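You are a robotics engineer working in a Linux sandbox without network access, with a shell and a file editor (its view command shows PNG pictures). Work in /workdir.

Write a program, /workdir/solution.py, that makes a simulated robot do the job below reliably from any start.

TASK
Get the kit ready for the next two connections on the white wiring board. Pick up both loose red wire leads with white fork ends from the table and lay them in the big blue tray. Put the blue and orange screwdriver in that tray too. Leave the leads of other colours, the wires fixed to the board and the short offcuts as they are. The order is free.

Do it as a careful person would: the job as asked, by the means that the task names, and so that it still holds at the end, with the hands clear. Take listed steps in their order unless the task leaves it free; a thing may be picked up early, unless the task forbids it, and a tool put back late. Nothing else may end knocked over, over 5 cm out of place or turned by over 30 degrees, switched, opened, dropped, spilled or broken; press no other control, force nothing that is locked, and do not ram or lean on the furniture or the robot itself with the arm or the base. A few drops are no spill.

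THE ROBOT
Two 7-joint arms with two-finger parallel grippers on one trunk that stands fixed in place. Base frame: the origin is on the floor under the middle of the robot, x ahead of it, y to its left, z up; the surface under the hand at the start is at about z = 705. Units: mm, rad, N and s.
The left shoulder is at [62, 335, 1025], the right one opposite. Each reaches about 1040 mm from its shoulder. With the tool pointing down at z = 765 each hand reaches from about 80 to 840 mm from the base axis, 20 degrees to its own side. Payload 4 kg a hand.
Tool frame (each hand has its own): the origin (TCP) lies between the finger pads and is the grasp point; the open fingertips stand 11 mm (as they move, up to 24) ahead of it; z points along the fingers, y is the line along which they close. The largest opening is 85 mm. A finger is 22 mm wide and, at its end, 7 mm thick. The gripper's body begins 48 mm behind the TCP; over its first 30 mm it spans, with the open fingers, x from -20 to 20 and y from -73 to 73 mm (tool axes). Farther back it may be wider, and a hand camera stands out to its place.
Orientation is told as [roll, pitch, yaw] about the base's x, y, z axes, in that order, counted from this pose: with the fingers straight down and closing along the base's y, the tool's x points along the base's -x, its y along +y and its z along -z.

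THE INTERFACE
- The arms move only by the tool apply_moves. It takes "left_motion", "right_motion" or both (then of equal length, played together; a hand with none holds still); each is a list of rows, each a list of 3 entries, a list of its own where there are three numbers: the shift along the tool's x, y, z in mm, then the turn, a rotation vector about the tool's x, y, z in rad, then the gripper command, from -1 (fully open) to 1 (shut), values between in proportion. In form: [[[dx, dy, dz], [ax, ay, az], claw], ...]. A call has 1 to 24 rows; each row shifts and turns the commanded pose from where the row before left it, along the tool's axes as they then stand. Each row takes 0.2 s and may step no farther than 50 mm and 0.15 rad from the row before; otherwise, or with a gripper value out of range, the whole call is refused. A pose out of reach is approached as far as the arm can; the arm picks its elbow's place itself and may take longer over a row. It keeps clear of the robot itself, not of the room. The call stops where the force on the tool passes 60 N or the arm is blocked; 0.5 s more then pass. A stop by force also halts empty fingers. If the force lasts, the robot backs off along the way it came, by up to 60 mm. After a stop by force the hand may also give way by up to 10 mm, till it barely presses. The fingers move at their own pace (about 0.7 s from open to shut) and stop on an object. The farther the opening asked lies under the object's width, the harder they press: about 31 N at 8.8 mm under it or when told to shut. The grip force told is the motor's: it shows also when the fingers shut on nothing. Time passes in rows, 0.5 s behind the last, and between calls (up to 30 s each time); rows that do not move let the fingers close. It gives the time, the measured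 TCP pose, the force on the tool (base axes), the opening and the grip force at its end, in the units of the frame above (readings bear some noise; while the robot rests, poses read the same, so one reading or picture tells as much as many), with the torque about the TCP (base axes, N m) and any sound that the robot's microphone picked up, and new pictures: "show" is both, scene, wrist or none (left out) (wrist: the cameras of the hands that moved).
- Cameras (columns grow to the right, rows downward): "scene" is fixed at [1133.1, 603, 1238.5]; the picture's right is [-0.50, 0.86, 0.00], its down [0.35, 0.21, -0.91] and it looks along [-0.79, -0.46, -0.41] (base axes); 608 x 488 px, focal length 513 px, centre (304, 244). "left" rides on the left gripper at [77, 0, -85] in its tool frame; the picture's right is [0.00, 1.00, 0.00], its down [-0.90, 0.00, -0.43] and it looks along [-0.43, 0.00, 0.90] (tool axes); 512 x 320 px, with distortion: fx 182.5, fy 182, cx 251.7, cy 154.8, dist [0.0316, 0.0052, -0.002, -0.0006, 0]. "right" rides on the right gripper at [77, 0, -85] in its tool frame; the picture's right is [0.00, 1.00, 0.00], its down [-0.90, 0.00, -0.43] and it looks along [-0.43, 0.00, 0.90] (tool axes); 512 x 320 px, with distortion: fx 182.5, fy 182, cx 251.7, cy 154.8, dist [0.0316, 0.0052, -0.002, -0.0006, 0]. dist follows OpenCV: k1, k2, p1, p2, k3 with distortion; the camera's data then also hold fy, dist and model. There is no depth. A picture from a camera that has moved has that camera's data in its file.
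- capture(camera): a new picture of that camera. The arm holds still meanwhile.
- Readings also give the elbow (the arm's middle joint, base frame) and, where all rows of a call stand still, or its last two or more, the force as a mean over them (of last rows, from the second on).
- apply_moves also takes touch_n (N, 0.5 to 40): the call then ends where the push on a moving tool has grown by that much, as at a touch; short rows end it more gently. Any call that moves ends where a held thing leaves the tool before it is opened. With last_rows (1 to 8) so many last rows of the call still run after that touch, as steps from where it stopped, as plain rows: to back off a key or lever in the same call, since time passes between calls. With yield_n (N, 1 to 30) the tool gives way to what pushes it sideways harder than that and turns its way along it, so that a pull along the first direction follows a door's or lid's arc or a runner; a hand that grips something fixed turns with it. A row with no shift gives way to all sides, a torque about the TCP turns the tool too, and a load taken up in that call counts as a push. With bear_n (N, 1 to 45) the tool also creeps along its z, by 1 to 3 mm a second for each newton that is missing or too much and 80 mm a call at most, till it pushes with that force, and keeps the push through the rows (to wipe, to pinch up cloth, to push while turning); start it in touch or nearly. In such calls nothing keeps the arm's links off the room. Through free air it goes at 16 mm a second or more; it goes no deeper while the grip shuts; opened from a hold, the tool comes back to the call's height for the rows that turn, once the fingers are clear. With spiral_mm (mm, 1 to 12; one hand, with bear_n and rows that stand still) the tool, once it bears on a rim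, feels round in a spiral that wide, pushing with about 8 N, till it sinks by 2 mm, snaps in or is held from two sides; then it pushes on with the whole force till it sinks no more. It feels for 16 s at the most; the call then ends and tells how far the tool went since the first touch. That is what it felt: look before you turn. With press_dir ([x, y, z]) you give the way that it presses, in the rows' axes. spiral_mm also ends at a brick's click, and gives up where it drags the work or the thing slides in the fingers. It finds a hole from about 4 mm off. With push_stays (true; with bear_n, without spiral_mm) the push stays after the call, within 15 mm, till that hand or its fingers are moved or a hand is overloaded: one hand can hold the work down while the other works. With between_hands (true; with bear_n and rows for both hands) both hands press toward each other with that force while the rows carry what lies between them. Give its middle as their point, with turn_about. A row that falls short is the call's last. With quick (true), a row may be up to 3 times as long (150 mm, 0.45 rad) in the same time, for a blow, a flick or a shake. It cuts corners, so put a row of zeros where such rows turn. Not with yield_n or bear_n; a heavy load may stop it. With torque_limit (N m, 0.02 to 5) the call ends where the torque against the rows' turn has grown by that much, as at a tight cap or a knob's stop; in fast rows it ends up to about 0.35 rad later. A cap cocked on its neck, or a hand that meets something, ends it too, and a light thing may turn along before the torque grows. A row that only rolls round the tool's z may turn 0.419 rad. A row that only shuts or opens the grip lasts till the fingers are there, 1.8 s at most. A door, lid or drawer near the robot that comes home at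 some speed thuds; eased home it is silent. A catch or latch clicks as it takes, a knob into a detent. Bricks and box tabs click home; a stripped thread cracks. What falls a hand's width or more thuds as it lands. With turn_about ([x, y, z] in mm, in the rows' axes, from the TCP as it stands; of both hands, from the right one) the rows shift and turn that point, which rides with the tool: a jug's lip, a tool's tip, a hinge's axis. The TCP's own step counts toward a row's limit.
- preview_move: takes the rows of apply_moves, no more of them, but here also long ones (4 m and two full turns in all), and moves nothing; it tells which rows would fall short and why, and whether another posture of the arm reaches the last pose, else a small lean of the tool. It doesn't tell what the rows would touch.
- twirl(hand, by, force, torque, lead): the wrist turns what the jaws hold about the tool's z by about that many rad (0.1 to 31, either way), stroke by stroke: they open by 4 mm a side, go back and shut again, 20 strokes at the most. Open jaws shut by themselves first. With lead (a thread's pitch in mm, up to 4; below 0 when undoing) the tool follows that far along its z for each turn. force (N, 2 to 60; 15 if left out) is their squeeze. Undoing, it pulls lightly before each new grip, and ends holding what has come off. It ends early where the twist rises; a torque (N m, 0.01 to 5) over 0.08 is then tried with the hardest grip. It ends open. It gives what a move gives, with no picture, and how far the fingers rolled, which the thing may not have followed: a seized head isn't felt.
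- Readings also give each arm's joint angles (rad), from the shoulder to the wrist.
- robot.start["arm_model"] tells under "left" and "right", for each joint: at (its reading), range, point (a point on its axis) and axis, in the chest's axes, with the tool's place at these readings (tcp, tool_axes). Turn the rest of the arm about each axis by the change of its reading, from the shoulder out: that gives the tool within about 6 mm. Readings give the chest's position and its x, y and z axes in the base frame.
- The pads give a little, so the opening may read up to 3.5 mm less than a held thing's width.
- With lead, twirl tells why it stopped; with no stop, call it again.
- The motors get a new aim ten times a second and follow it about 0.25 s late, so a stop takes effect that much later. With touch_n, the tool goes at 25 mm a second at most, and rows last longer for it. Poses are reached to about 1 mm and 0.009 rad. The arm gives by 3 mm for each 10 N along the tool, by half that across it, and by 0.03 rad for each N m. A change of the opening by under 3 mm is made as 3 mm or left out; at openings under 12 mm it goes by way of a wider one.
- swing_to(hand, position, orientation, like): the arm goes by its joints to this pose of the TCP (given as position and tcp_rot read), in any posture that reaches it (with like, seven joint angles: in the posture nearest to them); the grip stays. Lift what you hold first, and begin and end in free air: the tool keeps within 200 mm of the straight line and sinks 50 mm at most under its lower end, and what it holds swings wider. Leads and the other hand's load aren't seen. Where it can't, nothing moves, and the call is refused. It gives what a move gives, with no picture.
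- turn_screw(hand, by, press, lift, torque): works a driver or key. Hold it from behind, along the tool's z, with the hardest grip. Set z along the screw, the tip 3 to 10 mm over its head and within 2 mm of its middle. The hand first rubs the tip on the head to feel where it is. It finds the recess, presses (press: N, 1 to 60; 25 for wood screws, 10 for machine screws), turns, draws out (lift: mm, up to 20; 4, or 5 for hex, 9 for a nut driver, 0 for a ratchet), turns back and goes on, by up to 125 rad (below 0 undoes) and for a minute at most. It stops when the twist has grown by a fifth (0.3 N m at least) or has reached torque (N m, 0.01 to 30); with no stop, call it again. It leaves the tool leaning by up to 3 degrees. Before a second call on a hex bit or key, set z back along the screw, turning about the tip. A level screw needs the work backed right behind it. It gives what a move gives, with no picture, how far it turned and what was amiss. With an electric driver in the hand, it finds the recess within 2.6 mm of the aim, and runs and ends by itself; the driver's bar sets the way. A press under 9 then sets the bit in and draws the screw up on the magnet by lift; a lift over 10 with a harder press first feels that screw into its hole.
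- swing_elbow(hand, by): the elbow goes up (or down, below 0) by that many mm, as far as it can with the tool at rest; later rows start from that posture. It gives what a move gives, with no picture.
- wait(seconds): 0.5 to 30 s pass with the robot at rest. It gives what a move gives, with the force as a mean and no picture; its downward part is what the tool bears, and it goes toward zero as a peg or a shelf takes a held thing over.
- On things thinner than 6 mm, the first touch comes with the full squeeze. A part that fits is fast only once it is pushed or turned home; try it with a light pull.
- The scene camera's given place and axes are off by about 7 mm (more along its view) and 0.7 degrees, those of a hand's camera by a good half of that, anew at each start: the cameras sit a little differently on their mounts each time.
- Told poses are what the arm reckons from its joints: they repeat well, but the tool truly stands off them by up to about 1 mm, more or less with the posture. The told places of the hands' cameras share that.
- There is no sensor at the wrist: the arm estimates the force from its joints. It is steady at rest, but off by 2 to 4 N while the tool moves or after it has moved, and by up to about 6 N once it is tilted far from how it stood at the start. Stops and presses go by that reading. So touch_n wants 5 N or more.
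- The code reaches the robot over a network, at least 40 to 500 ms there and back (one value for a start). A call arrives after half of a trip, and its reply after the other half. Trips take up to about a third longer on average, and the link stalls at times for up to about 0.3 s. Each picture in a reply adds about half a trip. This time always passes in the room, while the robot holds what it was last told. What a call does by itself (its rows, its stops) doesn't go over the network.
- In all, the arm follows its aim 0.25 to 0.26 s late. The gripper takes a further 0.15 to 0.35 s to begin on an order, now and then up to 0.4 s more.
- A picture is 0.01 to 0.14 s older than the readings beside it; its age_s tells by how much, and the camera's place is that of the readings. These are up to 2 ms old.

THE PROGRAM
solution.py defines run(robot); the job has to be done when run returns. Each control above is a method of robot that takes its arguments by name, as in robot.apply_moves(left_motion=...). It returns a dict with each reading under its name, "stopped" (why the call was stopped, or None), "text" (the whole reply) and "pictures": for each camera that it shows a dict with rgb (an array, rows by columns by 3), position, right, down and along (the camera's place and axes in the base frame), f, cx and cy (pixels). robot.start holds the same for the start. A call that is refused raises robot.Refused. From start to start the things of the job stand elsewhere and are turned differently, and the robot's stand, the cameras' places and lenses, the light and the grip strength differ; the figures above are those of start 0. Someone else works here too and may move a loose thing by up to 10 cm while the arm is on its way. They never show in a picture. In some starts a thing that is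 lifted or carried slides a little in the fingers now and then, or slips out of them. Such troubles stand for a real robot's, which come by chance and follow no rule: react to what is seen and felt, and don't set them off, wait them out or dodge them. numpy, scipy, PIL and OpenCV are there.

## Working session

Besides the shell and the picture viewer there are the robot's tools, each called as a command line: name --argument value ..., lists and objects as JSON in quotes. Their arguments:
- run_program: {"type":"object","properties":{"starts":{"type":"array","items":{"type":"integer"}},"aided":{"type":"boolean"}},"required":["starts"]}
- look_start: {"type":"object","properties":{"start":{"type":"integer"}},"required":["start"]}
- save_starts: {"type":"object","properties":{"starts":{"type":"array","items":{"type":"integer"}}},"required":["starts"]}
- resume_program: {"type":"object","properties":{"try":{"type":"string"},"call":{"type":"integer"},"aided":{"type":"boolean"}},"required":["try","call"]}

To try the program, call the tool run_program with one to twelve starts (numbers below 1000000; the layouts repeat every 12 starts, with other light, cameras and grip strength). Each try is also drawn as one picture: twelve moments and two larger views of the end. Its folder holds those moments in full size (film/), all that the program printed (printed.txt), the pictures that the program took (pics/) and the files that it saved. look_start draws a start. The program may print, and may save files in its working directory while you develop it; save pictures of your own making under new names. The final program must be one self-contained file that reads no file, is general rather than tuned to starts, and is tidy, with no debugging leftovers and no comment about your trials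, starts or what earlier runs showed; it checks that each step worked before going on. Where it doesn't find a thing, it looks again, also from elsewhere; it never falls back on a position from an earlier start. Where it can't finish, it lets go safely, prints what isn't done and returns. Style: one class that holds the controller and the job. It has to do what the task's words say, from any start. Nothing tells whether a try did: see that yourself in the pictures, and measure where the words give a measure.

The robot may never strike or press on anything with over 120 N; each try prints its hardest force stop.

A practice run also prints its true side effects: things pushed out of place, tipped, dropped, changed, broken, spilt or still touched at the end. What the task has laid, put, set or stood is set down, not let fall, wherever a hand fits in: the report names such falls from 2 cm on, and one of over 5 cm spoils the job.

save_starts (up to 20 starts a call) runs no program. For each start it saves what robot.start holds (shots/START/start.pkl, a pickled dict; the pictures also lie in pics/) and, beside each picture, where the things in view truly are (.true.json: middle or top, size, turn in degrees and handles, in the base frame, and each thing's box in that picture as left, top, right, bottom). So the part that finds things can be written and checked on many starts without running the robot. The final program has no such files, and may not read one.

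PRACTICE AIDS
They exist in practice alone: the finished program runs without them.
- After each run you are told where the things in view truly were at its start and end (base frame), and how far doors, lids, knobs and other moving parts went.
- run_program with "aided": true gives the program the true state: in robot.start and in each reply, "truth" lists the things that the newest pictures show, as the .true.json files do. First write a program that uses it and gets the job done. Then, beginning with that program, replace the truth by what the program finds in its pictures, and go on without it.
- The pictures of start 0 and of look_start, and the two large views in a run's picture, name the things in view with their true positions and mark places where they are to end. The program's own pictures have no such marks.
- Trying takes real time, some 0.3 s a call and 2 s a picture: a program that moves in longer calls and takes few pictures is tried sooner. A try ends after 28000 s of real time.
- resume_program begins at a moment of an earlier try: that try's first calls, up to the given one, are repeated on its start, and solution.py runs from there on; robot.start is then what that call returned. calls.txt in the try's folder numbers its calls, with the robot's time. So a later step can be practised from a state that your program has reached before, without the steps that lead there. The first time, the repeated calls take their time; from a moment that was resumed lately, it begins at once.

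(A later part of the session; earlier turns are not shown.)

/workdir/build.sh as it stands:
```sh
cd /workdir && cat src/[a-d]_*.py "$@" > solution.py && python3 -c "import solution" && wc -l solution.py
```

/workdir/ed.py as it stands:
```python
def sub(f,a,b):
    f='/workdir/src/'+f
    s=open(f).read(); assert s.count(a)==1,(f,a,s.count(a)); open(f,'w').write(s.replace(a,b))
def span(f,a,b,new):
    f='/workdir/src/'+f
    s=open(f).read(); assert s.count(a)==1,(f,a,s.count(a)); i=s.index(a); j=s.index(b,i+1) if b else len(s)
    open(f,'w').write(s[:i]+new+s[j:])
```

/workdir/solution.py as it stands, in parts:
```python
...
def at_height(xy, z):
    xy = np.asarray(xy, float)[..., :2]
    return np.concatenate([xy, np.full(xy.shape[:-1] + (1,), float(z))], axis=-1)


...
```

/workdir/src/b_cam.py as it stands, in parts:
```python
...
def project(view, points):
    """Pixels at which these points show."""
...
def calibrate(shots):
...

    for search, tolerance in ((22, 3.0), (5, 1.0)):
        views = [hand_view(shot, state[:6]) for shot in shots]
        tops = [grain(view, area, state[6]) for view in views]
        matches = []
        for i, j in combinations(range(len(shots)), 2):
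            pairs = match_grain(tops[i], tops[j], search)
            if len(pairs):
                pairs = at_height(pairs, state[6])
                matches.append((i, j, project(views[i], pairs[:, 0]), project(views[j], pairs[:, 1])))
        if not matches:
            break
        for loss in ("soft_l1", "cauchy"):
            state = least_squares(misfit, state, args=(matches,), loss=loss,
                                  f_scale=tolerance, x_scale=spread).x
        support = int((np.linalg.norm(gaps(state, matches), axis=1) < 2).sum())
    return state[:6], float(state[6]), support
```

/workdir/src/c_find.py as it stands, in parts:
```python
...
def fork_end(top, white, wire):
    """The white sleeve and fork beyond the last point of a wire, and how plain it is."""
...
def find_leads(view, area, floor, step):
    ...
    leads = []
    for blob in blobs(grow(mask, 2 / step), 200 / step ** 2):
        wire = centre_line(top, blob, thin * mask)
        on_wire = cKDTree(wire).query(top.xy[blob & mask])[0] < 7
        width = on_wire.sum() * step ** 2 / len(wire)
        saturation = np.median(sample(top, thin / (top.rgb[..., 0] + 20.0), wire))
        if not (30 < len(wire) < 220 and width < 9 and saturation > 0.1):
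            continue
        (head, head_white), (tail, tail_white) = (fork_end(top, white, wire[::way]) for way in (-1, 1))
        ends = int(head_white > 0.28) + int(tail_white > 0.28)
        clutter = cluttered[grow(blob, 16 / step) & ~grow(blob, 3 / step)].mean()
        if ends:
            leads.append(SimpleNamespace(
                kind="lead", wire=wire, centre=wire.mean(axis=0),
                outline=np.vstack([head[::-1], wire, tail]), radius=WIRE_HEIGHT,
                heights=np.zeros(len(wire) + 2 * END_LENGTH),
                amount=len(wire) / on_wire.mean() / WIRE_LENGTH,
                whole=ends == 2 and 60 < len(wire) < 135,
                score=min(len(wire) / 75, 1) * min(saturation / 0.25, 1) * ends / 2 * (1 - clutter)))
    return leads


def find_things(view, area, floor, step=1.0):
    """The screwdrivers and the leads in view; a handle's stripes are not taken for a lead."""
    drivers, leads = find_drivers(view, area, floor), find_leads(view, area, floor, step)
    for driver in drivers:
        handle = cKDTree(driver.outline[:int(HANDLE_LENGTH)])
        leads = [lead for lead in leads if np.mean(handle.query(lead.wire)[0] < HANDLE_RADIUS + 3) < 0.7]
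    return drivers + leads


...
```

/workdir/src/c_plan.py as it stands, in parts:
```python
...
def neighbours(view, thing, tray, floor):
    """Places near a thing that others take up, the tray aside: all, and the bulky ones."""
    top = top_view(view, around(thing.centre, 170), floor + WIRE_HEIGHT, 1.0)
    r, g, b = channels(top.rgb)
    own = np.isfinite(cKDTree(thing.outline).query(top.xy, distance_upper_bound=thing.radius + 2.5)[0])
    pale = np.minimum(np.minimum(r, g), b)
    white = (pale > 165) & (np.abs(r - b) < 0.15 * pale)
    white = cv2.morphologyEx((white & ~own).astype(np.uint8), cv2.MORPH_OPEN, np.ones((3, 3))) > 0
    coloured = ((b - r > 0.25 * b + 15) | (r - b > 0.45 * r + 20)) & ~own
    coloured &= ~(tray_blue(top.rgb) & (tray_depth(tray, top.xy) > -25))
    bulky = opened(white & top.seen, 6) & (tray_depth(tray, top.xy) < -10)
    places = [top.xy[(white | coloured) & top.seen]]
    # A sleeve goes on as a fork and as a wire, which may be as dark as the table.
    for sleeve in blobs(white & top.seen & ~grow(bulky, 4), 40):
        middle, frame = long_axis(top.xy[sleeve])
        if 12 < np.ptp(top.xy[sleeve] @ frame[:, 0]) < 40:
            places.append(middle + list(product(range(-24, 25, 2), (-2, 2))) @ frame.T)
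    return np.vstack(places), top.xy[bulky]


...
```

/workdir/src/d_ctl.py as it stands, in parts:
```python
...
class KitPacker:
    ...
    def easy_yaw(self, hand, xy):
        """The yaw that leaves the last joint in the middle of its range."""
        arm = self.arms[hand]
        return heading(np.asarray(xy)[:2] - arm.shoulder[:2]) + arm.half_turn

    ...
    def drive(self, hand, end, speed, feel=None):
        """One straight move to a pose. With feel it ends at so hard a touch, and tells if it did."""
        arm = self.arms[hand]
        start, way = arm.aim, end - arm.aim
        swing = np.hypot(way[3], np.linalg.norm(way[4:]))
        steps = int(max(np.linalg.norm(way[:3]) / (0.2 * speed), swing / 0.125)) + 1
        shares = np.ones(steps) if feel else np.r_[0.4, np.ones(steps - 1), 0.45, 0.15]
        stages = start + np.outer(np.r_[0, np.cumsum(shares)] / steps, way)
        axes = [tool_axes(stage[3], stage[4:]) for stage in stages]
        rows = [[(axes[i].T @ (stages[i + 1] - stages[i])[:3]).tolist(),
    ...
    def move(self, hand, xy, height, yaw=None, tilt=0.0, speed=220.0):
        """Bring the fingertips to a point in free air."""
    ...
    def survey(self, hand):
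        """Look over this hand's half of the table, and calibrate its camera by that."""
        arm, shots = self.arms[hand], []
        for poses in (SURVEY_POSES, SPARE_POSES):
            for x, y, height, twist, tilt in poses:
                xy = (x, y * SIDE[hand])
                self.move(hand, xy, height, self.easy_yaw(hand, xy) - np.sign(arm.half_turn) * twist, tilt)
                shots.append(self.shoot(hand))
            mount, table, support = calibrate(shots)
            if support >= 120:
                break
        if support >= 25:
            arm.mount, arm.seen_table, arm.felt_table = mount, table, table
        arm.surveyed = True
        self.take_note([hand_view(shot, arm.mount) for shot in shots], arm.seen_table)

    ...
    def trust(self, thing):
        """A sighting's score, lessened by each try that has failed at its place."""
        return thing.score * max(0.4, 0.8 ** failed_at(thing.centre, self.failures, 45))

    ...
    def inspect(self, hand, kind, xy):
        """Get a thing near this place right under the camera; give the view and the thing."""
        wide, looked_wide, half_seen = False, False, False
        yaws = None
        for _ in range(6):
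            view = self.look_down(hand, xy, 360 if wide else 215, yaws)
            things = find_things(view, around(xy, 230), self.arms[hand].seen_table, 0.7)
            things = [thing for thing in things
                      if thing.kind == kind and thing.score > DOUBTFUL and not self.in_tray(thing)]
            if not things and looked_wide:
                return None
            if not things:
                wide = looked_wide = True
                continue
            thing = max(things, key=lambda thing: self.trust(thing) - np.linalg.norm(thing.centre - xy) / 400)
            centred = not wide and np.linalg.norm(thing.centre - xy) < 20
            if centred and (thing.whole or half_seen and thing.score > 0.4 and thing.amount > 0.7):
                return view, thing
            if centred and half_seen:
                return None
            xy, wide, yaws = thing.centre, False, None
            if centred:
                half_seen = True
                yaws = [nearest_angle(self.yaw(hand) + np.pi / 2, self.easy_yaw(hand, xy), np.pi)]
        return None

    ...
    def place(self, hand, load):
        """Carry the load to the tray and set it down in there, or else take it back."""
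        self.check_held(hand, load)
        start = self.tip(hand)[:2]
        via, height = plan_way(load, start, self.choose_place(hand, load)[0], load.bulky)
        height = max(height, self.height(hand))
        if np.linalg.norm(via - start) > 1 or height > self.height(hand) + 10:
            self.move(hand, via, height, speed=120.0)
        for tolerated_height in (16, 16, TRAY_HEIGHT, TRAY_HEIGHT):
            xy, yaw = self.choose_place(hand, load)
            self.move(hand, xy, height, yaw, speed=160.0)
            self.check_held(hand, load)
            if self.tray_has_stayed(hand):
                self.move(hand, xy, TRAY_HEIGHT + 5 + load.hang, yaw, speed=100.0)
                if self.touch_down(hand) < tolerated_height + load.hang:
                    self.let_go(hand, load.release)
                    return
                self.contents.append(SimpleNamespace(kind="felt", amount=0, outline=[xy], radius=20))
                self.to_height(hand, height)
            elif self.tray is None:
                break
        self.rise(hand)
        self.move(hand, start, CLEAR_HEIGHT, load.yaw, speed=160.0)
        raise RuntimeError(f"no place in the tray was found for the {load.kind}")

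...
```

```bash
cd /workdir && cat > e1.py <<'E'
from ed import *
sub('b_cam.py','''                pairs = at_height(pairs, state[6])
                matches.append((i, j, project(views[i], pairs[:, 0]), project(views[j], pairs[:, 1])))''','''                here, there = at_height(pairs, state[6]).swapaxes(0, 1)
                matches.append((i, j, project(views[i], here), project(views[j], there)))''')
sub('c_find.py','''        (head, head_white), (tail, tail_white) = (fork_end(top, white, wire[::way]) for way in (-1, 1))
''','''        head, head_white = fork_end(top, white, wire[::-1])
        tail, tail_white = fork_end(top, white, wire)
''')
sub('c_find.py','''        if ends:
''','''        score = min(len(wire) / 75, 1) * min(saturation / 0.25, 1) * ends / 2 * (1 - clutter)
        if ends:
''')
sub('c_find.py','''< 135,
                score=min(len(wire) / 75, 1) * min(saturation / 0.25, 1) * ends / 2 * (1 - clutter)))''','''< 135, score=score))''')
sub('c_find.py','''[lead for lead in leads if np.mean''','''[lead for lead in leads
                 if np.mean''')
sub('c_plan.py','''    own = np.isfinite(cKDTree(thing.outline).query(top.xy, distance_upper_bound=thing.radius + 2.5)[0])''','''    extent = thing.radius + 2.5
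    own = cKDTree(thing.outline).query(top.xy, distance_upper_bound=extent)[0] <= extent''')
sub('d_ctl.py','"""One straight move to a pose. With feel it ends at so hard a touch, and tells if it did."""','"""Move straight to a pose. With feel, end at so hard a touch and tell if one came."""')
sub('d_ctl.py','''                self.move(hand, xy, height, self.easy_yaw(hand, xy) - np.sign(arm.half_turn) * twist, tilt)''','''                yaw = self.easy_yaw(hand, xy) - np.sign(arm.half_turn) * twist
                self.move(hand, xy, height, yaw, tilt)''')
sub('d_ctl.py','''            thing = max(things, key=lambda thing: self.trust(thing) - np.linalg.norm(thing.centre - xy) / 400)''','''            thing = max(things, key=lambda thing: (self.trust(thing)
                                                   - np.linalg.norm(thing.centre - xy) / 400))''')
sub('d_ctl.py','''                self.contents.append(SimpleNamespace(kind="felt", amount=0, outline=[xy], radius=20))''','''                obstacle = SimpleNamespace(kind="obstacle", amount=0, outline=xy[None], radius=20)
                self.contents.append(obstacle)''')
E
python3 e1.py; bash build.sh; python3 - <<'E'
import ast,re
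s=open('/workdir/solution.py').read(); t=ast.parse(s)
names=[n.name for n in ast.walk(t) if isinstance(n,ast.FunctionDef)]+[x.id for n in t.body if isinstance(n,ast.Assign) for x in ast.walk(n.targets[0]) if isinstance(x,ast.Name)]+[a.asname or a.name for n in t.body if isinstance(n,(ast.Import,ast.ImportFrom)) for a in n.names]
print('unused',[n for n in names if len(re.findall(r'\b'+n+r'\b',s))<2])
import builtins
for f in ast.walk(t):
    if isinstance(f,ast.FunctionDef):
        st={x.id for x in ast.walk(f) if isinstance(x,ast.Name) and isinstance(x.ctx,ast.Store)}|{a.arg for a in ast.walk(f) if isinstance(a,ast.arg)}
        ld={x.id for x in ast.walk(f) if isinstance(x,ast.Name) and isinstance(x.ctx,ast.Load)}
        if st-ld-{'_','self'}: print(f.name,'unused',st-ld-{'_','self'})
        u=ld-st-set(names)-set(dir(builtins))
        if u: print(f.name,'free',u)
print(max(map(len,s.split('\n'))), re.findall(r'open\(|pickle|truth',s))
E
sed -n '/    # Handling/,$p' solution.py
```

```text
1198 solution.py
unused ['__init__']
run free {'KitPacker'}
gaps free {'shots'}
misfit free {'expected', 'spread'}
misfit free {'outline'}
fetch free {'trouble'}
run free {'trouble'}
stretch free {'xy', 'self'}
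100 []
    # Handling

    def plan_grip(self, hand, view, thing):
        """The best grip on a thing, with its outline about it and the bulky things near it."""
        table = self.arms[hand].seen_table
        others, bulky = neighbours(view, thing, self.tray, table)
        if thing.kind == "screwdriver":
            grip = plan_driver_grip(thing, bulky, self.tray, self.failures)
        else:
            if on_rim(thing, self.tray):
                inward = heading(self.tray[:2] - thing.centre)
                views = [self.look_down(hand, thing.centre + 70 * unit(inward + angle), 215)
                         for angle in (0.0, 2.1, -2.1)]
                thing = raised_lead(thing, [view] + views, table)
            grip = plan_lead_grip(thing, others, bulky, self.tray, self.failures)
        return changed(grip, outline=thing.outline - grip.xy, bulky=bulky)

    def pick(self, hand, view, thing):
        """Grip a thing and lift it. Gives the load, with its outline in the hand's axes."""
        arm, is_lead = self.arms[hand], thing.kind == "lead"
        grip = self.plan_grip(hand, view, thing)
        yaw = nearest_angle(grip.line, self.easy_yaw(hand, grip.xy), np.pi)
        arm.opening = grip.opening
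        self.move(hand, grip.xy, CLEAR_HEIGHT - 10, yaw)
        self.shift_of(hand, thing)
        if self.to_height(hand, HOVER_HEIGHT, speed=24.0, feel=TOUCH_FORCE + 3):
            raise RuntimeError("something is in the hand's way")
        grip.xy += self.shift_of(hand, thing)
        self.move(hand, grip.xy, HOVER_HEIGHT, speed=60.0)
        short = tip_reach(0) - tip_reach(grip.opening)
        if grip.height > 4:
            self.to_height(hand, grip.height, speed=12.0, feel=TOUCH_FORCE)
        else:
            self.touch_down(hand)
        if not on_rim(thing, self.tray) and rim_conflict(self.tray, grip) == 0:
            if self.height(hand) + short > 12:
                raise RuntimeError("the fingers did not get down to the table")
            arm.felt_table += self.height(hand) + short
        if not is_lead:
            self.to_height(hand, self.height(hand) + short + 2.5, speed=30.0)
        self.set_fingers(hand, 0.0)
        low, high = (0.5, 6.5) if is_lead else (13, 34)
        if not low < self.width(hand) < high:
            self.set_fingers(hand, grip.opening)
            raise RuntimeError(f"the fingers did not shut on the {thing.kind}")
        hang = max(0.0, self.height(hand))
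        droop = 25 * (is_lead and on_rim(thing, self.tray))
        self.to_height(hand, CARRY_HEIGHT + hang + droop, speed=50.0)
        return SimpleNamespace(kind=thing.kind, outline=grip.outline @ turn(yaw), yaw=yaw,
                               radius=thing.radius, hang=hang, bulky=grip.bulky,
                               least_width=low, release=18.0 if is_lead else 42.0)

    def shift_of(self, hand, thing):
        """Check from above that a thing lies where it was seen, and give the small correction."""
        table, shift = self.arms[hand].seen_table, np.zeros(2)
        if on_rim(thing, self.tray):
            return shift
        if thing.kind == "lead":
            shift = lead_shift(self.look(hand), thing, self.tray, table)
        elif not shows_driver(self.look(hand), thing, table):
            shift = None
        if shift is None:
            raise RuntimeError(f"the {thing.kind} is no longer where it was")
        return shift

    def check_held(self, hand, load):
        if self.width(hand) < load.least_width:
            raise RuntimeError(f"the {load.kind} is no longer in the fingers")

    def choose_place(self, hand, load):
        """The best free place in the tray for this load, and the hand's yaw there."""
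        easy, options = self.easy_yaw(hand, self.tray), []
        square = nearest_angle(self.tray[2], easy, np.pi / 18)
        for yaw in square + np.arange(-10, 11) * np.pi / 18:
            places, cost = plan_places(load, self.tray, self.contents, yaw)
            radius = np.linalg.norm(places - self.arms[hand].shoulder[:2], axis=1)
            cost += 0.2 * np.abs(radius - np.clip(radius, *REACH)) + 3 * abs(yaw - self.yaw(hand))
            cost += 0.02 * np.linalg.norm(places - self.tip(hand)[:2], axis=1)
            options.append((cost.min(), places[cost.argmin()], yaw))
        return min(options, key=lambda option: option[0])[1:]

    def tray_has_stayed(self, hand):
        """Check the tray with a load held over it. If it has moved, find it anew or forget it."""
        table, views = self.arms[hand].seen_table, [self.look(hand)]
        if shows_tray_at(views[0], self.tray, table):
            return True
        before, tray = self.tray, None
        for camera in (OTHER[hand], "scene"):
            if tray is None:
                views.append(self.look(camera))
                tray = find_tray(views, table)
        if tray is None:
            tray = find_tray([views[0], self.look_down(hand, before, 340)], table)
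        self.tray = tray
        if tray is None:
            return False
        twist = nearest_angle(tray[2] - before[2], 0, np.pi)
        for thing in self.contents:
            thing.outline = tray[:2] + (thing.outline - before[:2]) @ turn(twist).T
        return np.linalg.norm(tray[:2] - before[:2]) < 8 and abs(twist) < 0.05

    def place(self, hand, load):
        """Carry the load to the tray and set it down in there, or else take it back."""
        self.check_held(hand, load)
        start = self.tip(hand)[:2]
        via, height = plan_way(load, start, self.choose_place(hand, load)[0], load.bulky)
        height = max(height, self.height(hand))
        if np.linalg.norm(via - start) > 1 or height > self.height(hand) + 10:
            self.move(hand, via, height, speed=120.0)
        for tolerated_height in (16, 16, TRAY_HEIGHT, TRAY_HEIGHT):
            xy, yaw = self.choose_place(hand, load)
            self.move(hand, xy, height, yaw, speed=160.0)
            self.check_held(hand, load)
            if self.tray_has_stayed(hand):
                self.move(hand, xy, TRAY_HEIGHT + 5 + load.hang, yaw, speed=100.0)
                if self.touch_down(hand) < tolerated_height + load.hang:
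                    self.let_go(hand, load.release)
                    return
                obstacle = SimpleNamespace(kind="obstacle", amount=0, outline=xy[None], radius=20)
                self.contents.append(obstacle)
                self.to_height(hand, height)
            elif self.tray is None:
                break
        self.rise(hand)
        self.move(hand, start, CLEAR_HEIGHT, load.yaw, speed=160.0)
        raise RuntimeError(f"no place in the tray was found for the {load.kind}")

    def let_go(self, hand, opening):
        """Open a hand that is in touch, and draw it out gently."""
        self.to_height(hand, self.height(hand) + 0.8)
        self.set_fingers(hand, opening)
        self.to_height(hand, self.height(hand) + 40, speed=50.0)

    def free_hand(self, hand):
        """After a mishap: set down whatever is still held, and get clear."""
        if self.arms[hand].opening == 0 and self.width(hand) > 0.5:
            with suppress(RuntimeError):
                self.touch_down(hand)
        if self.arms[hand].opening == 0:
            self.set_fingers(hand, min(self.width(hand) + 15, FULL_OPENING))
        with suppress(RuntimeError):
            self.rise(hand)

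    # The job

    def fetch(self, kind):
        """Try once to bring a thing of this kind to the tray. False if none is found."""
        found = self.locate(kind)
        if found is None:
            return False
        hand, view, thing = found
        expected, load = count(self.contents), None
        try:
            load = self.pick(hand, view, thing)
            self.place(hand, load)
            expected += 1
        except RuntimeError as trouble:
            print(f"Looking for the {kind} again: {trouble}")
            self.sightings.append(SimpleNamespace(kind=kind, centre=self.tip(hand)[:2], score=1.2))
            if load is None:
                self.failures.append(self.tip(hand)[:2])
            self.free_hand(hand)
        if self.tray is not None and tray_depth(self.tray, self.tip(hand)) > -120:
            self.look_in_tray(hand, expected)
        return True

    def run(self):
        """Fetch what the tray lacks till it lacks nothing, then take the hands clear."""
        mishaps = (RuntimeError, ValueError, self.robot.Refused)
        tries = {kind: number * TRIES_PER_THING for kind, number in KIT.items()}
        while kind := next((kind for kind in KIT if tries[kind] and self.lacking(kind)), None):
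            tries[kind] -= 1
            try:
                if not self.fetch(kind):
                    tries[kind] = 0
            except mishaps as trouble:
                print(f"Starting over with the {kind}: {trouble}")
                for hand in SIDE:
                    with suppress(*mishaps):
                        self.free_hand(hand)
        for hand in SIDE:
            with suppress(*mishaps):
                self.park(hand)
        missing = [f"{self.lacking(kind)} {kind}" for kind in KIT if self.lacking(kind)]
        print("Not done. Missing from the tray: " + ", ".join(missing) if missing
              else "Both red leads and the screwdriver lie in the tray.")


def run(robot):
    KitPacker(robot).run()
```

run_program --starts '[1200,2401,3602,4803,6004,7205,8406,9607,10808,12009,13210,14411]'

```text
start 1200: the program ran to its end; ended at 170 s after 83 calls; force stops 0; side effects: none; picture: runs/020_start1200/film.png
truly, at the start (base frame, mm): fork lead middle [649.0, 109.0, 709.0], turned 110.0 degrees; lead tray middle [407.0, -83.0, 720.0], turned 157.0 degrees; fork lead middle [372.0, 556.0, 708.0], turned -129.0 degrees; cross-head screwdriver middle [467.0, -303.0, 719.0], turned -165.0 degrees; right brass pad middle [601.0, 366.0, 749.0], slid to 0.0 (shut 0.0, open 0.0); left brass pad middle [601.0, 410.0, 749.0], slid to 0.0 (shut 0.0, open 0.0); test button middle [641.0, 407.0, 752.0], slid to -0.0 (shut 0.0, open 3.0); tester relay base middle [635.0, 452.0, 760.0], slid to 0.0 (shut 0.0, open 0.0); tester dial middle [601.0, 504.0, 757.0], turned to 0.0 degrees (shut 0.0, open 80.0); plug-in relay middle [735.0, -133.0, 767.0], turned 90.0 degrees; board wire middle [733.0, -81.0, 770.0], turned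 90.0 degrees; relay tester middle [635.0, 440.0, 726.0], turned 90.0 degrees; nine volt battery middle [671.0, 502.0, 773.0], turned 90.0 degrees; short clear terminal cover middle [721.0, -77.0, 750.0], turned 90.0 degrees; yellow wire length middle [751.0, -112.0, 771.0], turned to -0.0 degrees (shut 0.0, open 110.0); blue wire length middle [752.0, -171.0, 767.0], turned to -0.0 degrees (shut 0.0, open 110.0)
truly, at the end (base frame, mm): fork lead middle [482.0, -55.0, 711.0], turned 24.0 degrees; lead tray middle [407.0, -83.0, 720.0], turned 157.0 degrees; fork lead middle [337.0, -27.0, 710.0], turned -99.0 degrees; cross-head screwdriver middle [400.0, -125.0, 722.0], turned 158.0 degrees; tester dial middle [601.0, 504.0, 757.0], turned to 0.0 degrees (shut 0.0, open 80.0); tester relay base middle [635.0, 452.0, 760.0], slid to 0.0 (shut 0.0, open 0.0); nine volt battery middle [671.0, 502.0, 773.0], turned 90.0 degrees; left brass pad middle [601.0, 410.0, 749.0], slid to 0.0 (shut 0.0, open 0.0); nine volt battery middle [606.0, 707.0, 715.0], turned 94.0 degrees; spares tray middle [635.0, 650.0, 717.0], turned 90.0 degrees; relay tester middle [635.0, 440.0, 726.0], turned 90.0 degrees; test button middle [641.0, 407.0, 752.0], slid to -0.0 (shut 0.0, open 3.0); right brass pad middle [601.0, 366.0, 749.0], slid to 0.0 (shut 0.0, open 0.0); scrap tray middle [625.0, 795.0, 719.0], turned 90.0 degrees
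truly, parts that move: right brass pad slides from 0 (shut) to 0 (open) mm: 0 at the start, 0 to 0 on the way, 0 at the end; left brass pad slides from 0 (shut) to 0 (open) mm: 0 at the start, 0 to 0 on the way, 0 at the end; test button slides from 0 (shut) to 3 (open) mm: -0 at the start, -0 to -0 on the way, -0 at the end; tester relay base slides from 0 (shut) to 0 (open) mm: 0 at the start, 0 to 0 on the way, 0 at the end; tester dial turns from 0 (shut) to 80 (open) degrees: 0 at the start, 0 to 0 on the way, 0 at the end; yellow wire length turns from 0 (shut) to 110 (open) degrees: -0 at the start, -0 to -0 on the way, 0 at the end; blue wire length turns from 0 (shut) to 110 (open) degrees: -0 at the start, -0 to -0 on the way, 0 at the end; red wire length turns from 0 (shut) to 110 (open) degrees: 0 at the start, 0 to 0 on the way, 0 at the end
Both red leads and the screwdriver lie in the tray.

start 2401: the program ran to its end; ended at 185 s after 86 calls; force stops 0; side effects: none; picture: runs/020_start2401/film.png
truly, at the start (base frame, mm): fork lead middle [665.0, 106.0, 709.0], turned 38.0 degrees; lead tray middle [328.0, -34.0, 720.0], turned 80.0 degrees; fork lead middle [355.0, 213.0, 708.0], turned -24.0 degrees; cross-head screwdriver middle [402.0, -323.0, 719.0], turned -57.0 degrees; right brass pad middle [601.0, 366.0, 749.0], slid to 0.0 (shut 0.0, open 0.0); left brass pad middle [601.0, 410.0, 749.0], slid to 0.0 (shut 0.0, open 0.0); test button middle [641.0, 407.0, 752.0], slid to -0.0 (shut 0.0, open 3.0); tester relay base middle [635.0, 452.0, 760.0], slid to 0.0 (shut 0.0, open 0.0); relay tester middle [635.0, 440.0, 726.0], turned 90.0 degrees; tester dial middle [601.0, 504.0, 757.0], turned to 0.0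 degrees (shut 0.0, open 80.0); nine volt battery middle [671.0, 502.0, 773.0], turned 90.0 degrees; blue wire length middle [693.0, 185.0, 707.0], turned to 0.0 degrees (shut 0.0, open 110.0); red wire length middle [379.0, 241.0, 708.0], turned to -0.0 degrees (shut 0.0, open 110.0); red wire length middle [367.0, 271.0, 710.0], turned to 0.0 degrees (shut 0.0, open 110.0); battery holder middle [671.0, 502.0, 753.0], slid to 0.0 (shut 0.0, open 0.0); yellow wire length middle [737.0, 201.0, 707.0], turned to 0.0 degrees (shut 0.0, open 110.0)
truly, at the end (base frame, mm): fork lead middle [290.0, 69.0, 710.0], turned 83.0 degrees; lead tray middle [328.0, -34.0, 720.0], turned 80.0 degrees; fork lead middle [263.0, -89.0, 710.0], turned -156.0 degrees; cross-head screwdriver middle [369.0, -44.0, 721.0], turned 81.0 degrees; tester relay base middle [635.0, 452.0, 760.0], slid to 0.0 (shut 0.0, open 0.0); nine volt battery middle [671.0, 502.0, 773.0], turned 90.0 degrees; nine volt battery middle [606.0, 707.0, 715.0], turned 94.0 degrees; spares tray middle [635.0, 650.0, 717.0], turned 90.0 degrees; relay tester middle [635.0, 440.0, 726.0], turned 90.0 degrees; right brass pad middle [601.0, 366.0, 749.0], slid to 0.0 (shut 0.0, open 0.0); scrap tray middle [625.0, 795.0, 719.0], turned 90.0 degrees
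truly, parts that move: right brass pad slides from 0 (shut) to 0 (open) mm: 0 at the start, 0 to 0 on the way, 0 at the end; left brass pad slides from 0 (shut) to 0 (open) mm: 0 at the start, 0 to 0 on the way, 0 at the end; test button slides from 0 (shut) to 3 (open) mm: -0 at the start, -0 to -0 on the way, -0 at the end; tester relay base slides from 0 (shut) to 0 (open) mm: 0 at the start, 0 to 0 on the way, 0 at the end; tester dial turns from 0 (shut) to 80 (open) degrees: 0 at the start, 0 to 0 on the way, 0 at the end; blue wire length turns from 0 (shut) to 110 (open) degrees: 0 at the start, 0 to 0 on the way, 0 at the end; red wire length turns from 0 (shut) to 110 (open) degrees: -0 at the start, -0.8 to -0 on the way, -0.8 at the end; red wire length turns from 0 (shut) to 110 (open) degrees: 0 at the start, 0 to 0 on the way, 0 at the end
Both red leads and the screwdriver lie in the tray.

start 3602: the program ran to its end; ended at 200 s after 92 calls; force stops 0; side effects: none; picture: runs/020_start3602/film.png
truly, at the start (base frame, mm): fork lead middle [568.0, 54.0, 709.0], turned 70.0 degrees; lead tray middle [413.0, -258.0, 720.0], turned 176.0 degrees; fork lead middle [477.0, 400.0, 708.0], turned 143.0 degrees; cross-head screwdriver middle [438.0, -422.0, 719.0], turned -180.0 degrees; plug-in relay middle [735.0, -271.0, 767.0], turned 90.0 degrees; plug-in relay middle [735.0, -318.0, 767.0], turned 90.0 degrees; long clear terminal cover middle [717.0, -205.0, 750.0], turned 90.0 degrees; third rear relay base middle [735.0, -271.0, 739.0], slid to -0.0 (shut 0.0, open 0.0); second rear relay base middle [735.0, -294.0, 739.0], slid to -0.0 (shut 0.0, open 0.0); first rear relay base middle [735.0, -318.0, 739.0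], slid to -0.0 (shut 0.0, open 0.0); board wire middle [759.0, -215.0, 757.0], turned 90.0 degrees; board wire middle [767.0, -208.0, 760.0], turned 90.0 degrees; board wire middle [756.0, -159.0, 766.0], turned 90.0 degrees; blue wire length middle [752.0, -121.0, 767.0], turned to -0.0 degrees (shut 0.0, open 110.0); fourth rear relay base middle [735.0, -140.0, 738.0], slid to -0.0 (shut 0.0, open 0.0); black wire length middle [755.0, -116.0, 761.0], turned to -0.0 degrees (shut 0.0, open 110.0)
truly, at the end (base frame, mm): fork lead middle [480.0, -206.0, 711.0], turned 81.0 degrees; lead tray middle [413.0, -258.0, 720.0], turned 176.0 degrees; fork lead middle [354.0, -204.0, 710.0], turned 110.0 degrees; cross-head screwdriver middle [419.0, -301.0, 722.0], turned 176.0 degrees; left brass pad middle [601.0, 460.0, 749.0], slid to 0.0 (shut 0.0, open 0.0); tester relay base middle [635.0, 502.0, 760.0], slid to 0.0 (shut 0.0, open 0.0); nine volt battery middle [671.0, 552.0, 773.0], turned 90.0 degrees; right brass pad middle [601.0, 416.0, 749.0], slid to 0.0 (shut 0.0, open 0.0); test button middle [641.0, 457.0, 752.0], slid to -0.0 (shut 0.0, open 3.0); relay tester middle [635.0, 490.0, 726.0], turned 90.0 degrees; spares tray middle [635.0, 700.0, 717.0], turned 90.0 degrees; nine volt battery middle [606.0, 757.0, 715.0], turned 94.0 degrees; scrap tray middle [625.0, 845.0, 719.0], turned 90.0 degrees
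truly, parts that move: third rear relay base slides from 0 (shut) to 0 (open) mm: -0 at the start, -0 to -0 on the way, -0 at the end; second rear relay base slides from 0 (shut) to 0 (open) mm: -0 at the start, -0 to -0 on the way, -0 at the end; first rear relay base slides from 0 (shut) to 0 (open) mm: -0 at the start, -0 to -0 on the way, -0 at the end; blue wire length turns from 0 (shut) to 110 (open) degrees: -0 at the start, -0 to -0 on the way, 0 at the end; fourth rear relay base slides from 0 (shut) to 0 (open) mm: -0 at the start, -0 to -0 on the way, -0 at the end; black wire length turns from 0 (shut) to 110 (open) degrees: -0 at the start, -0 to -0 on the way, 0 at the end; tester dial turns from 0 (shut) to 80 (open) degrees: 0 at the start, 0 to 0 on the way, 0 at the end; left brass pad slides from 0 (shut) to 0 (open) mm: 0 at the start, 0 to 0 on the way, 0 at the end
Both red leads and the screwdriver lie in the tray.

start 4803: the program ran to its end; ended at 175 s after 84 calls; force stops 0; side effects: none; picture: runs/020_start4803/film.png
truly, at the start (base frame, mm): fork lead middle [689.0, 243.0, 709.0], turned 93.0 degrees; lead tray middle [495.0, 0.0, 720.0], turned -86.0 degrees; fork lead middle [355.0, 194.0, 708.0], turned -25.0 degrees; cross-head screwdriver middle [491.0, -312.0, 719.0], turned -50.0 degrees; red wire length middle [369.0, 252.0, 710.0], turned to 0.0 degrees (shut 0.0, open 110.0); red wire length middle [380.0, 221.0, 708.0], turned to -0.0 degrees (shut 0.0, open 110.0); right brass pad middle [601.0, 416.0, 749.0], slid to 0.0 (shut 0.0, open 0.0); long clear terminal cover middle [717.0, -205.0, 750.0], turned 90.0 degrees; red wire length middle [323.0, 189.0, 707.0], turned to 0.0 degrees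 (shut 0.0, open 110.0); plug-in relay middle [735.0, -271.0, 767.0], turned 90.0 degrees; plug-in relay middle [735.0, -83.0, 767.0], turned 90.0 degrees; left brass pad middle [601.0, 460.0, 749.0], slid to 0.0 (shut 0.0, open 0.0); board wire middle [756.0, -159.0, 766.0], turned 90.0 degrees; blue wire length middle [752.0, -121.0, 767.0], turned to -0.0 degrees (shut 0.0, open 110.0); red wire length middle [679.0, 215.0, 709.0], turned to -0.0 degrees (shut 0.0, open 110.0); black wire length middle [755.0, -116.0, 761.0], turned to -0.0 degrees (shut 0.0, open 110.0)
truly, at the end (base frame, mm): fork lead middle [512.0, -61.0, 710.0], turned 87.0 degrees; lead tray middle [495.0, 0.0, 720.0], turned -86.0 degrees; fork lead middle [500.0, 74.0, 710.0], turned -73.0 degrees; cross-head screwdriver middle [454.0, -11.0, 722.0], turned 93.0 degrees; tester relay base middle [635.0, 502.0, 760.0], slid to 0.0 (shut 0.0, open 0.0); nine volt battery middle [671.0, 552.0, 773.0], turned 90.0 degrees; right brass pad middle [601.0, 416.0, 749.0], slid to 0.0 (shut 0.0, open 0.0); relay tester middle [635.0, 490.0, 726.0], turned 90.0 degrees; spares tray middle [635.0, 700.0, 717.0], turned 90.0 degrees; scrap tray middle [625.0, 845.0, 719.0], turned 90.0 degrees
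truly, parts that move: red wire length turns from 0 (shut) to 110 (open) degrees: 0 at the start, 0 to 0 on the way, 0 at the end; red wire length turns from 0 (shut) to 110 (open) degrees: -0 at the start, -0.4 to -0 on the way, -0.4 at the end; right brass pad slides from 0 (shut) to 0 (open) mm: 0 at the start, 0 to 0 on the way, 0 at the end; red wire length turns from 0 (shut) to 110 (open) degrees: 0 at the start, 0 to 0 on the way, 0 at the end; left brass pad slides from 0 (shut) to 0 (open) mm: 0 at the start, 0 to 0 on the way, 0 at the end; blue wire length turns from 0 (shut) to 110 (open) degrees: -0 at the start, -0 to 0.2 on the way, 0.2 at the end; red wire length turns from 0 (shut) to 110 (open) degrees: -0 at the start, -0 to -0 on the way, -0 at the end; black wire length turns from 0 (shut) to 110 (open) degrees: -0 at the start, -0 to -0 on the way, 0 at the end
Both red leads and the screwdriver lie in the tray.

start 6004: the program ran to its end; ended at 183 s after 85 calls; force stops 0; side effects: none; picture: runs/020_start6004/film.png
truly, at the start (base frame, mm): fork lead middle [705.0, 82.0, 709.0], turned -155.0 degrees; lead tray middle [547.0, -121.0, 720.0], turned -77.0 degrees; fork lead middle [395.0, 409.0, 708.0], turned 120.0 degrees; cross-head screwdriver middle [368.0, -437.0, 719.0], turned -86.0 degrees; right brass pad middle [651.0, 316.0, 749.0], slid to 0.0 (shut 0.0, open 0.0); left brass pad middle [651.0, 360.0, 749.0], slid to 0.0 (shut 0.0, open 0.0); test button middle [691.0, 357.0, 752.0], slid to -0.0 (shut 0.0, open 3.0); tester relay base middle [685.0, 402.0, 760.0], slid to 0.0 (shut 0.0, open 0.0); tester dial middle [651.0, 454.0, 757.0], turned to 0.0 degrees (shut 0.0, open 80.0); relay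 tester middle [685.0, 390.0, 726.0], turned 90.0 degrees; nine volt battery middle [721.0, 452.0, 773.0], turned 90.0 degrees; red wire length middle [424.0, 395.0, 707.0], turned to 0.0 degrees (shut 0.0, open 110.0); battery holder middle [721.0, 452.0, 753.0], slid to 0.0 (shut 0.0, open 0.0); red wire length middle [712.0, 136.0, 712.0], turned to -0.0 degrees (shut 0.0, open 110.0); red wire length middle [695.0, 105.0, 710.0], turned to 0.0 degrees (shut 0.0, open 110.0); blue wire length middle [743.0, 134.0, 707.0], turned to 0.8 degrees (shut 0.0, open 110.0)
truly, at the end (base frame, mm): fork lead middle [553.0, -63.0, 711.0], turned -163.0 degrees; lead tray middle [547.0, -121.0, 720.0], turned -77.0 degrees; fork lead middle [615.0, -180.0, 710.0], turned 47.0 degrees; cross-head screwdriver middle [510.0, -148.0, 722.0], turned -77.0 degrees; nine volt battery middle [656.0, 657.0, 715.0], turned 94.0 degrees; spares tray middle [685.0, 600.0, 717.0], turned 90.0 degrees; nine volt battery middle [721.0, 452.0, 773.0], turned 90.0 degrees; tester relay base middle [685.0, 402.0, 760.0], slid to 0.0 (shut 0.0, open 0.0); left brass pad middle [651.0, 360.0, 749.0], slid to 0.0 (shut 0.0, open 0.0); scrap tray middle [675.0, 745.0, 719.0], turned 90.0 degrees; relay tester middle [685.0, 390.0, 726.0], turned 90.0 degrees; test button middle [691.0, 357.0, 752.0], slid to -0.0 (shut 0.0, open 3.0); right brass pad middle [651.0, 316.0, 749.0], slid to 0.0 (shut 0.0, open 0.0)
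truly, parts that move: right brass pad slides from 0 (shut) to 0 (open) mm: 0 at the start, 0 to 0 on the way, 0 at the end; left brass pad slides from 0 (shut) to 0 (open) mm: 0 at the start, 0 to 0 on the way, 0 at the end; test button slides from 0 (shut) to 3 (open) mm: -0 at the start, -0 to -0 on the way, -0 at the end; tester relay base slides from 0 (shut) to 0 (open) mm: 0 at the start, 0 to 0 on the way, 0 at the end; tester dial turns from 0 (shut) to 80 (open) degrees: 0 at the start, 0 to 0 on the way, 0 at the end; red wire length turns from 0 (shut) to 110 (open) degrees: 0 at the start, 0 to 0 on the way, 0 at the end; battery holder slides from 0 (shut) to 0 (open) mm: 0 at the start, 0 to 0 on the way, 0 at the end; red wire length turns from 0 (shut) to 110 (open) degrees: -0 at the start, -0 to -0 on the way, -0 at the end
Both red leads and the screwdriver lie in the tray.

start 7205: the program ran to its end; ended at 172 s after 82 calls; force stops 0; side effects: none; picture: runs/020_start7205/film.png
truly, at the start (base frame, mm): lead tray middle [523.0, 46.0, 720.0], turned -97.0 degrees; fork lead middle [390.0, 476.0, 708.0], turned 66.0 degrees; cross-head screwdriver middle [421.0, -301.0, 719.0], turned -162.0 degrees; right brass pad middle [601.0, 416.0, 749.0], slid to 0.0 (shut 0.0, open 0.0); left brass pad middle [601.0, 460.0, 749.0], slid to 0.0 (shut 0.0, open 0.0); test button middle [641.0, 457.0, 752.0], slid to -0.0 (shut 0.0, open 3.0); red wire length middle [613.0, 272.0, 711.0], turned to 0.0 degrees (shut 0.0, open 110.0); tester relay base middle [635.0, 502.0, 760.0], slid to 0.0 (shut 0.0, open 0.0); red wire length middle [636.0, 245.0, 710.0], turned to 0.0 degrees (shut 0.0, open 110.0); red wire length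 middle [671.0, 274.0, 709.0], turned to 0.1 degrees (shut 0.0, open 110.0); relay tester middle [635.0, 490.0, 726.0], turned 90.0 degrees; red wire length middle [396.0, 444.0, 707.0], turned to 0.0 degrees (shut 0.0, open 110.0); tester dial middle [601.0, 554.0, 757.0], turned to 0.0 degrees (shut 0.0, open 80.0); blue wire length middle [693.0, 235.0, 707.0], turned to 0.0 degrees (shut 0.0, open 110.0); nine volt battery middle [671.0, 552.0, 773.0], turned 90.0 degrees; battery holder middle [671.0, 552.0, 753.0], slid to 0.0 (shut 0.0, open 0.0)
truly, at the end (base frame, mm): fork lead middle [588.0, 106.0, 710.0], turned -93.0 degrees; lead tray middle [523.0, 46.0, 720.0], turned -97.0 degrees; fork lead middle [563.0, -36.0, 710.0], turned 16.0 degrees; cross-head screwdriver middle [479.0, 36.0, 722.0], turned -97.0 degrees; tester dial middle [601.0, 554.0, 757.0], turned to 0.0 degrees (shut 0.0, open 80.0); left brass pad middle [601.0, 460.0, 749.0], slid to 0.0 (shut 0.0, open 0.0); tester relay base middle [635.0, 502.0, 760.0], slid to 0.0 (shut 0.0, open 0.0); plug-in relay middle [596.0, 650.0, 718.0], turned 98.0 degrees; nine volt battery middle [671.0, 552.0, 773.0], turned 90.0 degrees; right brass pad middle [601.0, 416.0, 749.0], slid to 0.0 (shut 0.0, open 0.0); battery holder middle [671.0, 552.0, 753.0], slid to 0.0 (shut 0.0, open 0.0); test button middle [641.0, 457.0, 752.0], slid to -0.0 (shut 0.0, open 3.0); plug-in relay middle [633.0, 652.0, 718.0], turned 99.0 degrees; relay tester middle [635.0, 490.0, 726.0], turned 90.0 degrees; spares tray middle [635.0, 700.0, 717.0], turned 90.0 degrees; plug-in relay middle [674.0, 648.0, 718.0], turned 99.0 degrees
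truly, parts that move: right brass pad slides from 0 (shut) to 0 (open) mm: 0 at the start, 0 to 0 on the way, 0 at the end; left brass pad slides from 0 (shut) to 0 (open) mm: 0 at the start, 0 to 0 on the way, 0 at the end; test button slides from 0 (shut) to 3 (open) mm: -0 at the start, -0 to -0 on the way, -0 at the end; red wire length turns from 0 (shut) to 110 (open) degrees: 0 at the start, -0.4 to 0 on the way, -0.4 at the end; tester relay base slides from 0 (shut) to 0 (open) mm: 0 at the start, 0 to 0 on the way, 0 at the end; red wire length turns from 0 (shut) to 110 (open) degrees: 0 at the start, 0 to 0 on the way, 0 at the end; red wire length turns from 0 (shut) to 110 (open) degrees: 0.1 at the start, 0.1 to 0.1 on the way, 0.1 at the end; red wire length turns from 0 (shut) to 110 (open) degrees: 0 at the start, 0 to 0 on the way, 0 at the end
Both red leads and the screwdriver lie in the tray.

start 8406: the program ran to its end; ended at 175 s after 82 calls; force stops 0; side effects: none; picture: runs/020_start8406/film.png
truly, at the start (base frame, mm): lead tray middle [508.0, 22.0, 720.0], turned -110.0 degrees; fork lead middle [595.0, 315.0, 708.0], turned 61.0 degrees; cross-head screwdriver middle [468.0, -326.0, 719.0], turned -12.0 degrees; red wire length middle [538.0, 332.0, 710.0], turned to 0.0 degrees (shut 0.0, open 110.0); red wire length middle [569.0, 341.0, 708.0], turned to -0.0 degrees (shut 0.0, open 110.0); red wire length middle [598.0, 282.0, 707.0], turned to 0.0 degrees (shut 0.0, open 110.0); right brass pad middle [701.0, 366.0, 749.0], slid to 0.0 (shut 0.0, open 0.0); left brass pad middle [701.0, 410.0, 749.0], slid to 0.0 (shut 0.0, open 0.0); test button middle [741.0, 407.0, 752.0], slid to -0.0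 (shut 0.0, open 3.0); tester relay base middle [735.0, 452.0, 760.0], slid to 0.0 (shut 0.0, open 0.0); red wire length middle [724.0, 291.0, 711.0], turned to 0.0 degrees (shut 0.0, open 110.0); red wire length middle [713.0, 258.0, 710.0], turned to 0.0 degrees (shut 0.0, open 110.0); relay tester middle [735.0, 440.0, 726.0], turned 90.0 degrees; nine volt battery middle [771.0, 502.0, 773.0], turned 90.0 degrees; battery holder middle [771.0, 502.0, 753.0], slid to 0.0 (shut 0.0, open 0.0); red wire length middle [756.0, 244.0, 709.0], turned to 0.1 degrees (shut 0.0, open 110.0)
truly, at the end (base frame, mm): fork lead middle [427.0, -47.0, 710.0], turned 154.0 degrees; lead tray middle [508.0, 23.0, 720.0], turned -110.0 degrees; fork lead middle [522.0, 128.0, 710.0], turned 154.0 degrees; cross-head screwdriver middle [545.0, 2.0, 721.0], turned 70.0 degrees; left brass pad middle [701.0, 410.0, 749.0], slid to 0.0 (shut 0.0, open 0.0); tester relay base middle [735.0, 452.0, 760.0], slid to 0.0 (shut 0.0, open 0.0); nine volt battery middle [706.0, 707.0, 715.0], turned 94.0 degrees; nine volt battery middle [771.0, 502.0, 773.0], turned 90.0 degrees; spares tray middle [735.0, 650.0, 717.0], turned 90.0 degrees; right brass pad middle [701.0, 366.0, 749.0], slid to 0.0 (shut 0.0, open 0.0)
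truly, parts that move: red wire length turns from 0 (shut) to 110 (open) degrees: 0 at the start, 0 to 0 on the way, 0 at the end; red wire length turns from 0 (shut) to 110 (open) degrees: -0 at the start, -0.7 to -0 on the way, -0.7 at the end; red wire length turns from 0 (shut) to 110 (open) degrees: 0 at the start, 0 to 0 on the way, 0 at the end; right brass pad slides from 0 (shut) to 0 (open) mm: 0 at the start, 0 to 0 on the way, 0 at the end; left brass pad slides from 0 (shut) to 0 (open) mm: 0 at the start, 0 to 0 on the way, 0 at the end; test button slides from 0 (shut) to 3 (open) mm: -0 at the start, -0 to -0 on the way, -0 at the end; tester relay base slides from 0 (shut) to 0 (open) mm: 0 at the start, 0 to 0 on the way, 0 at the end; red wire length turns from 0 (shut) to 110 (open) degrees: 0 at the start, 0 to 0 on the way, 0 at the end
Both red leads and the screwdriver lie in the tray.

start 9607: the program ran to its end; ended at 190 s after 86 calls; force stops 0; side effects: none; picture: runs/020_start9607/film.png
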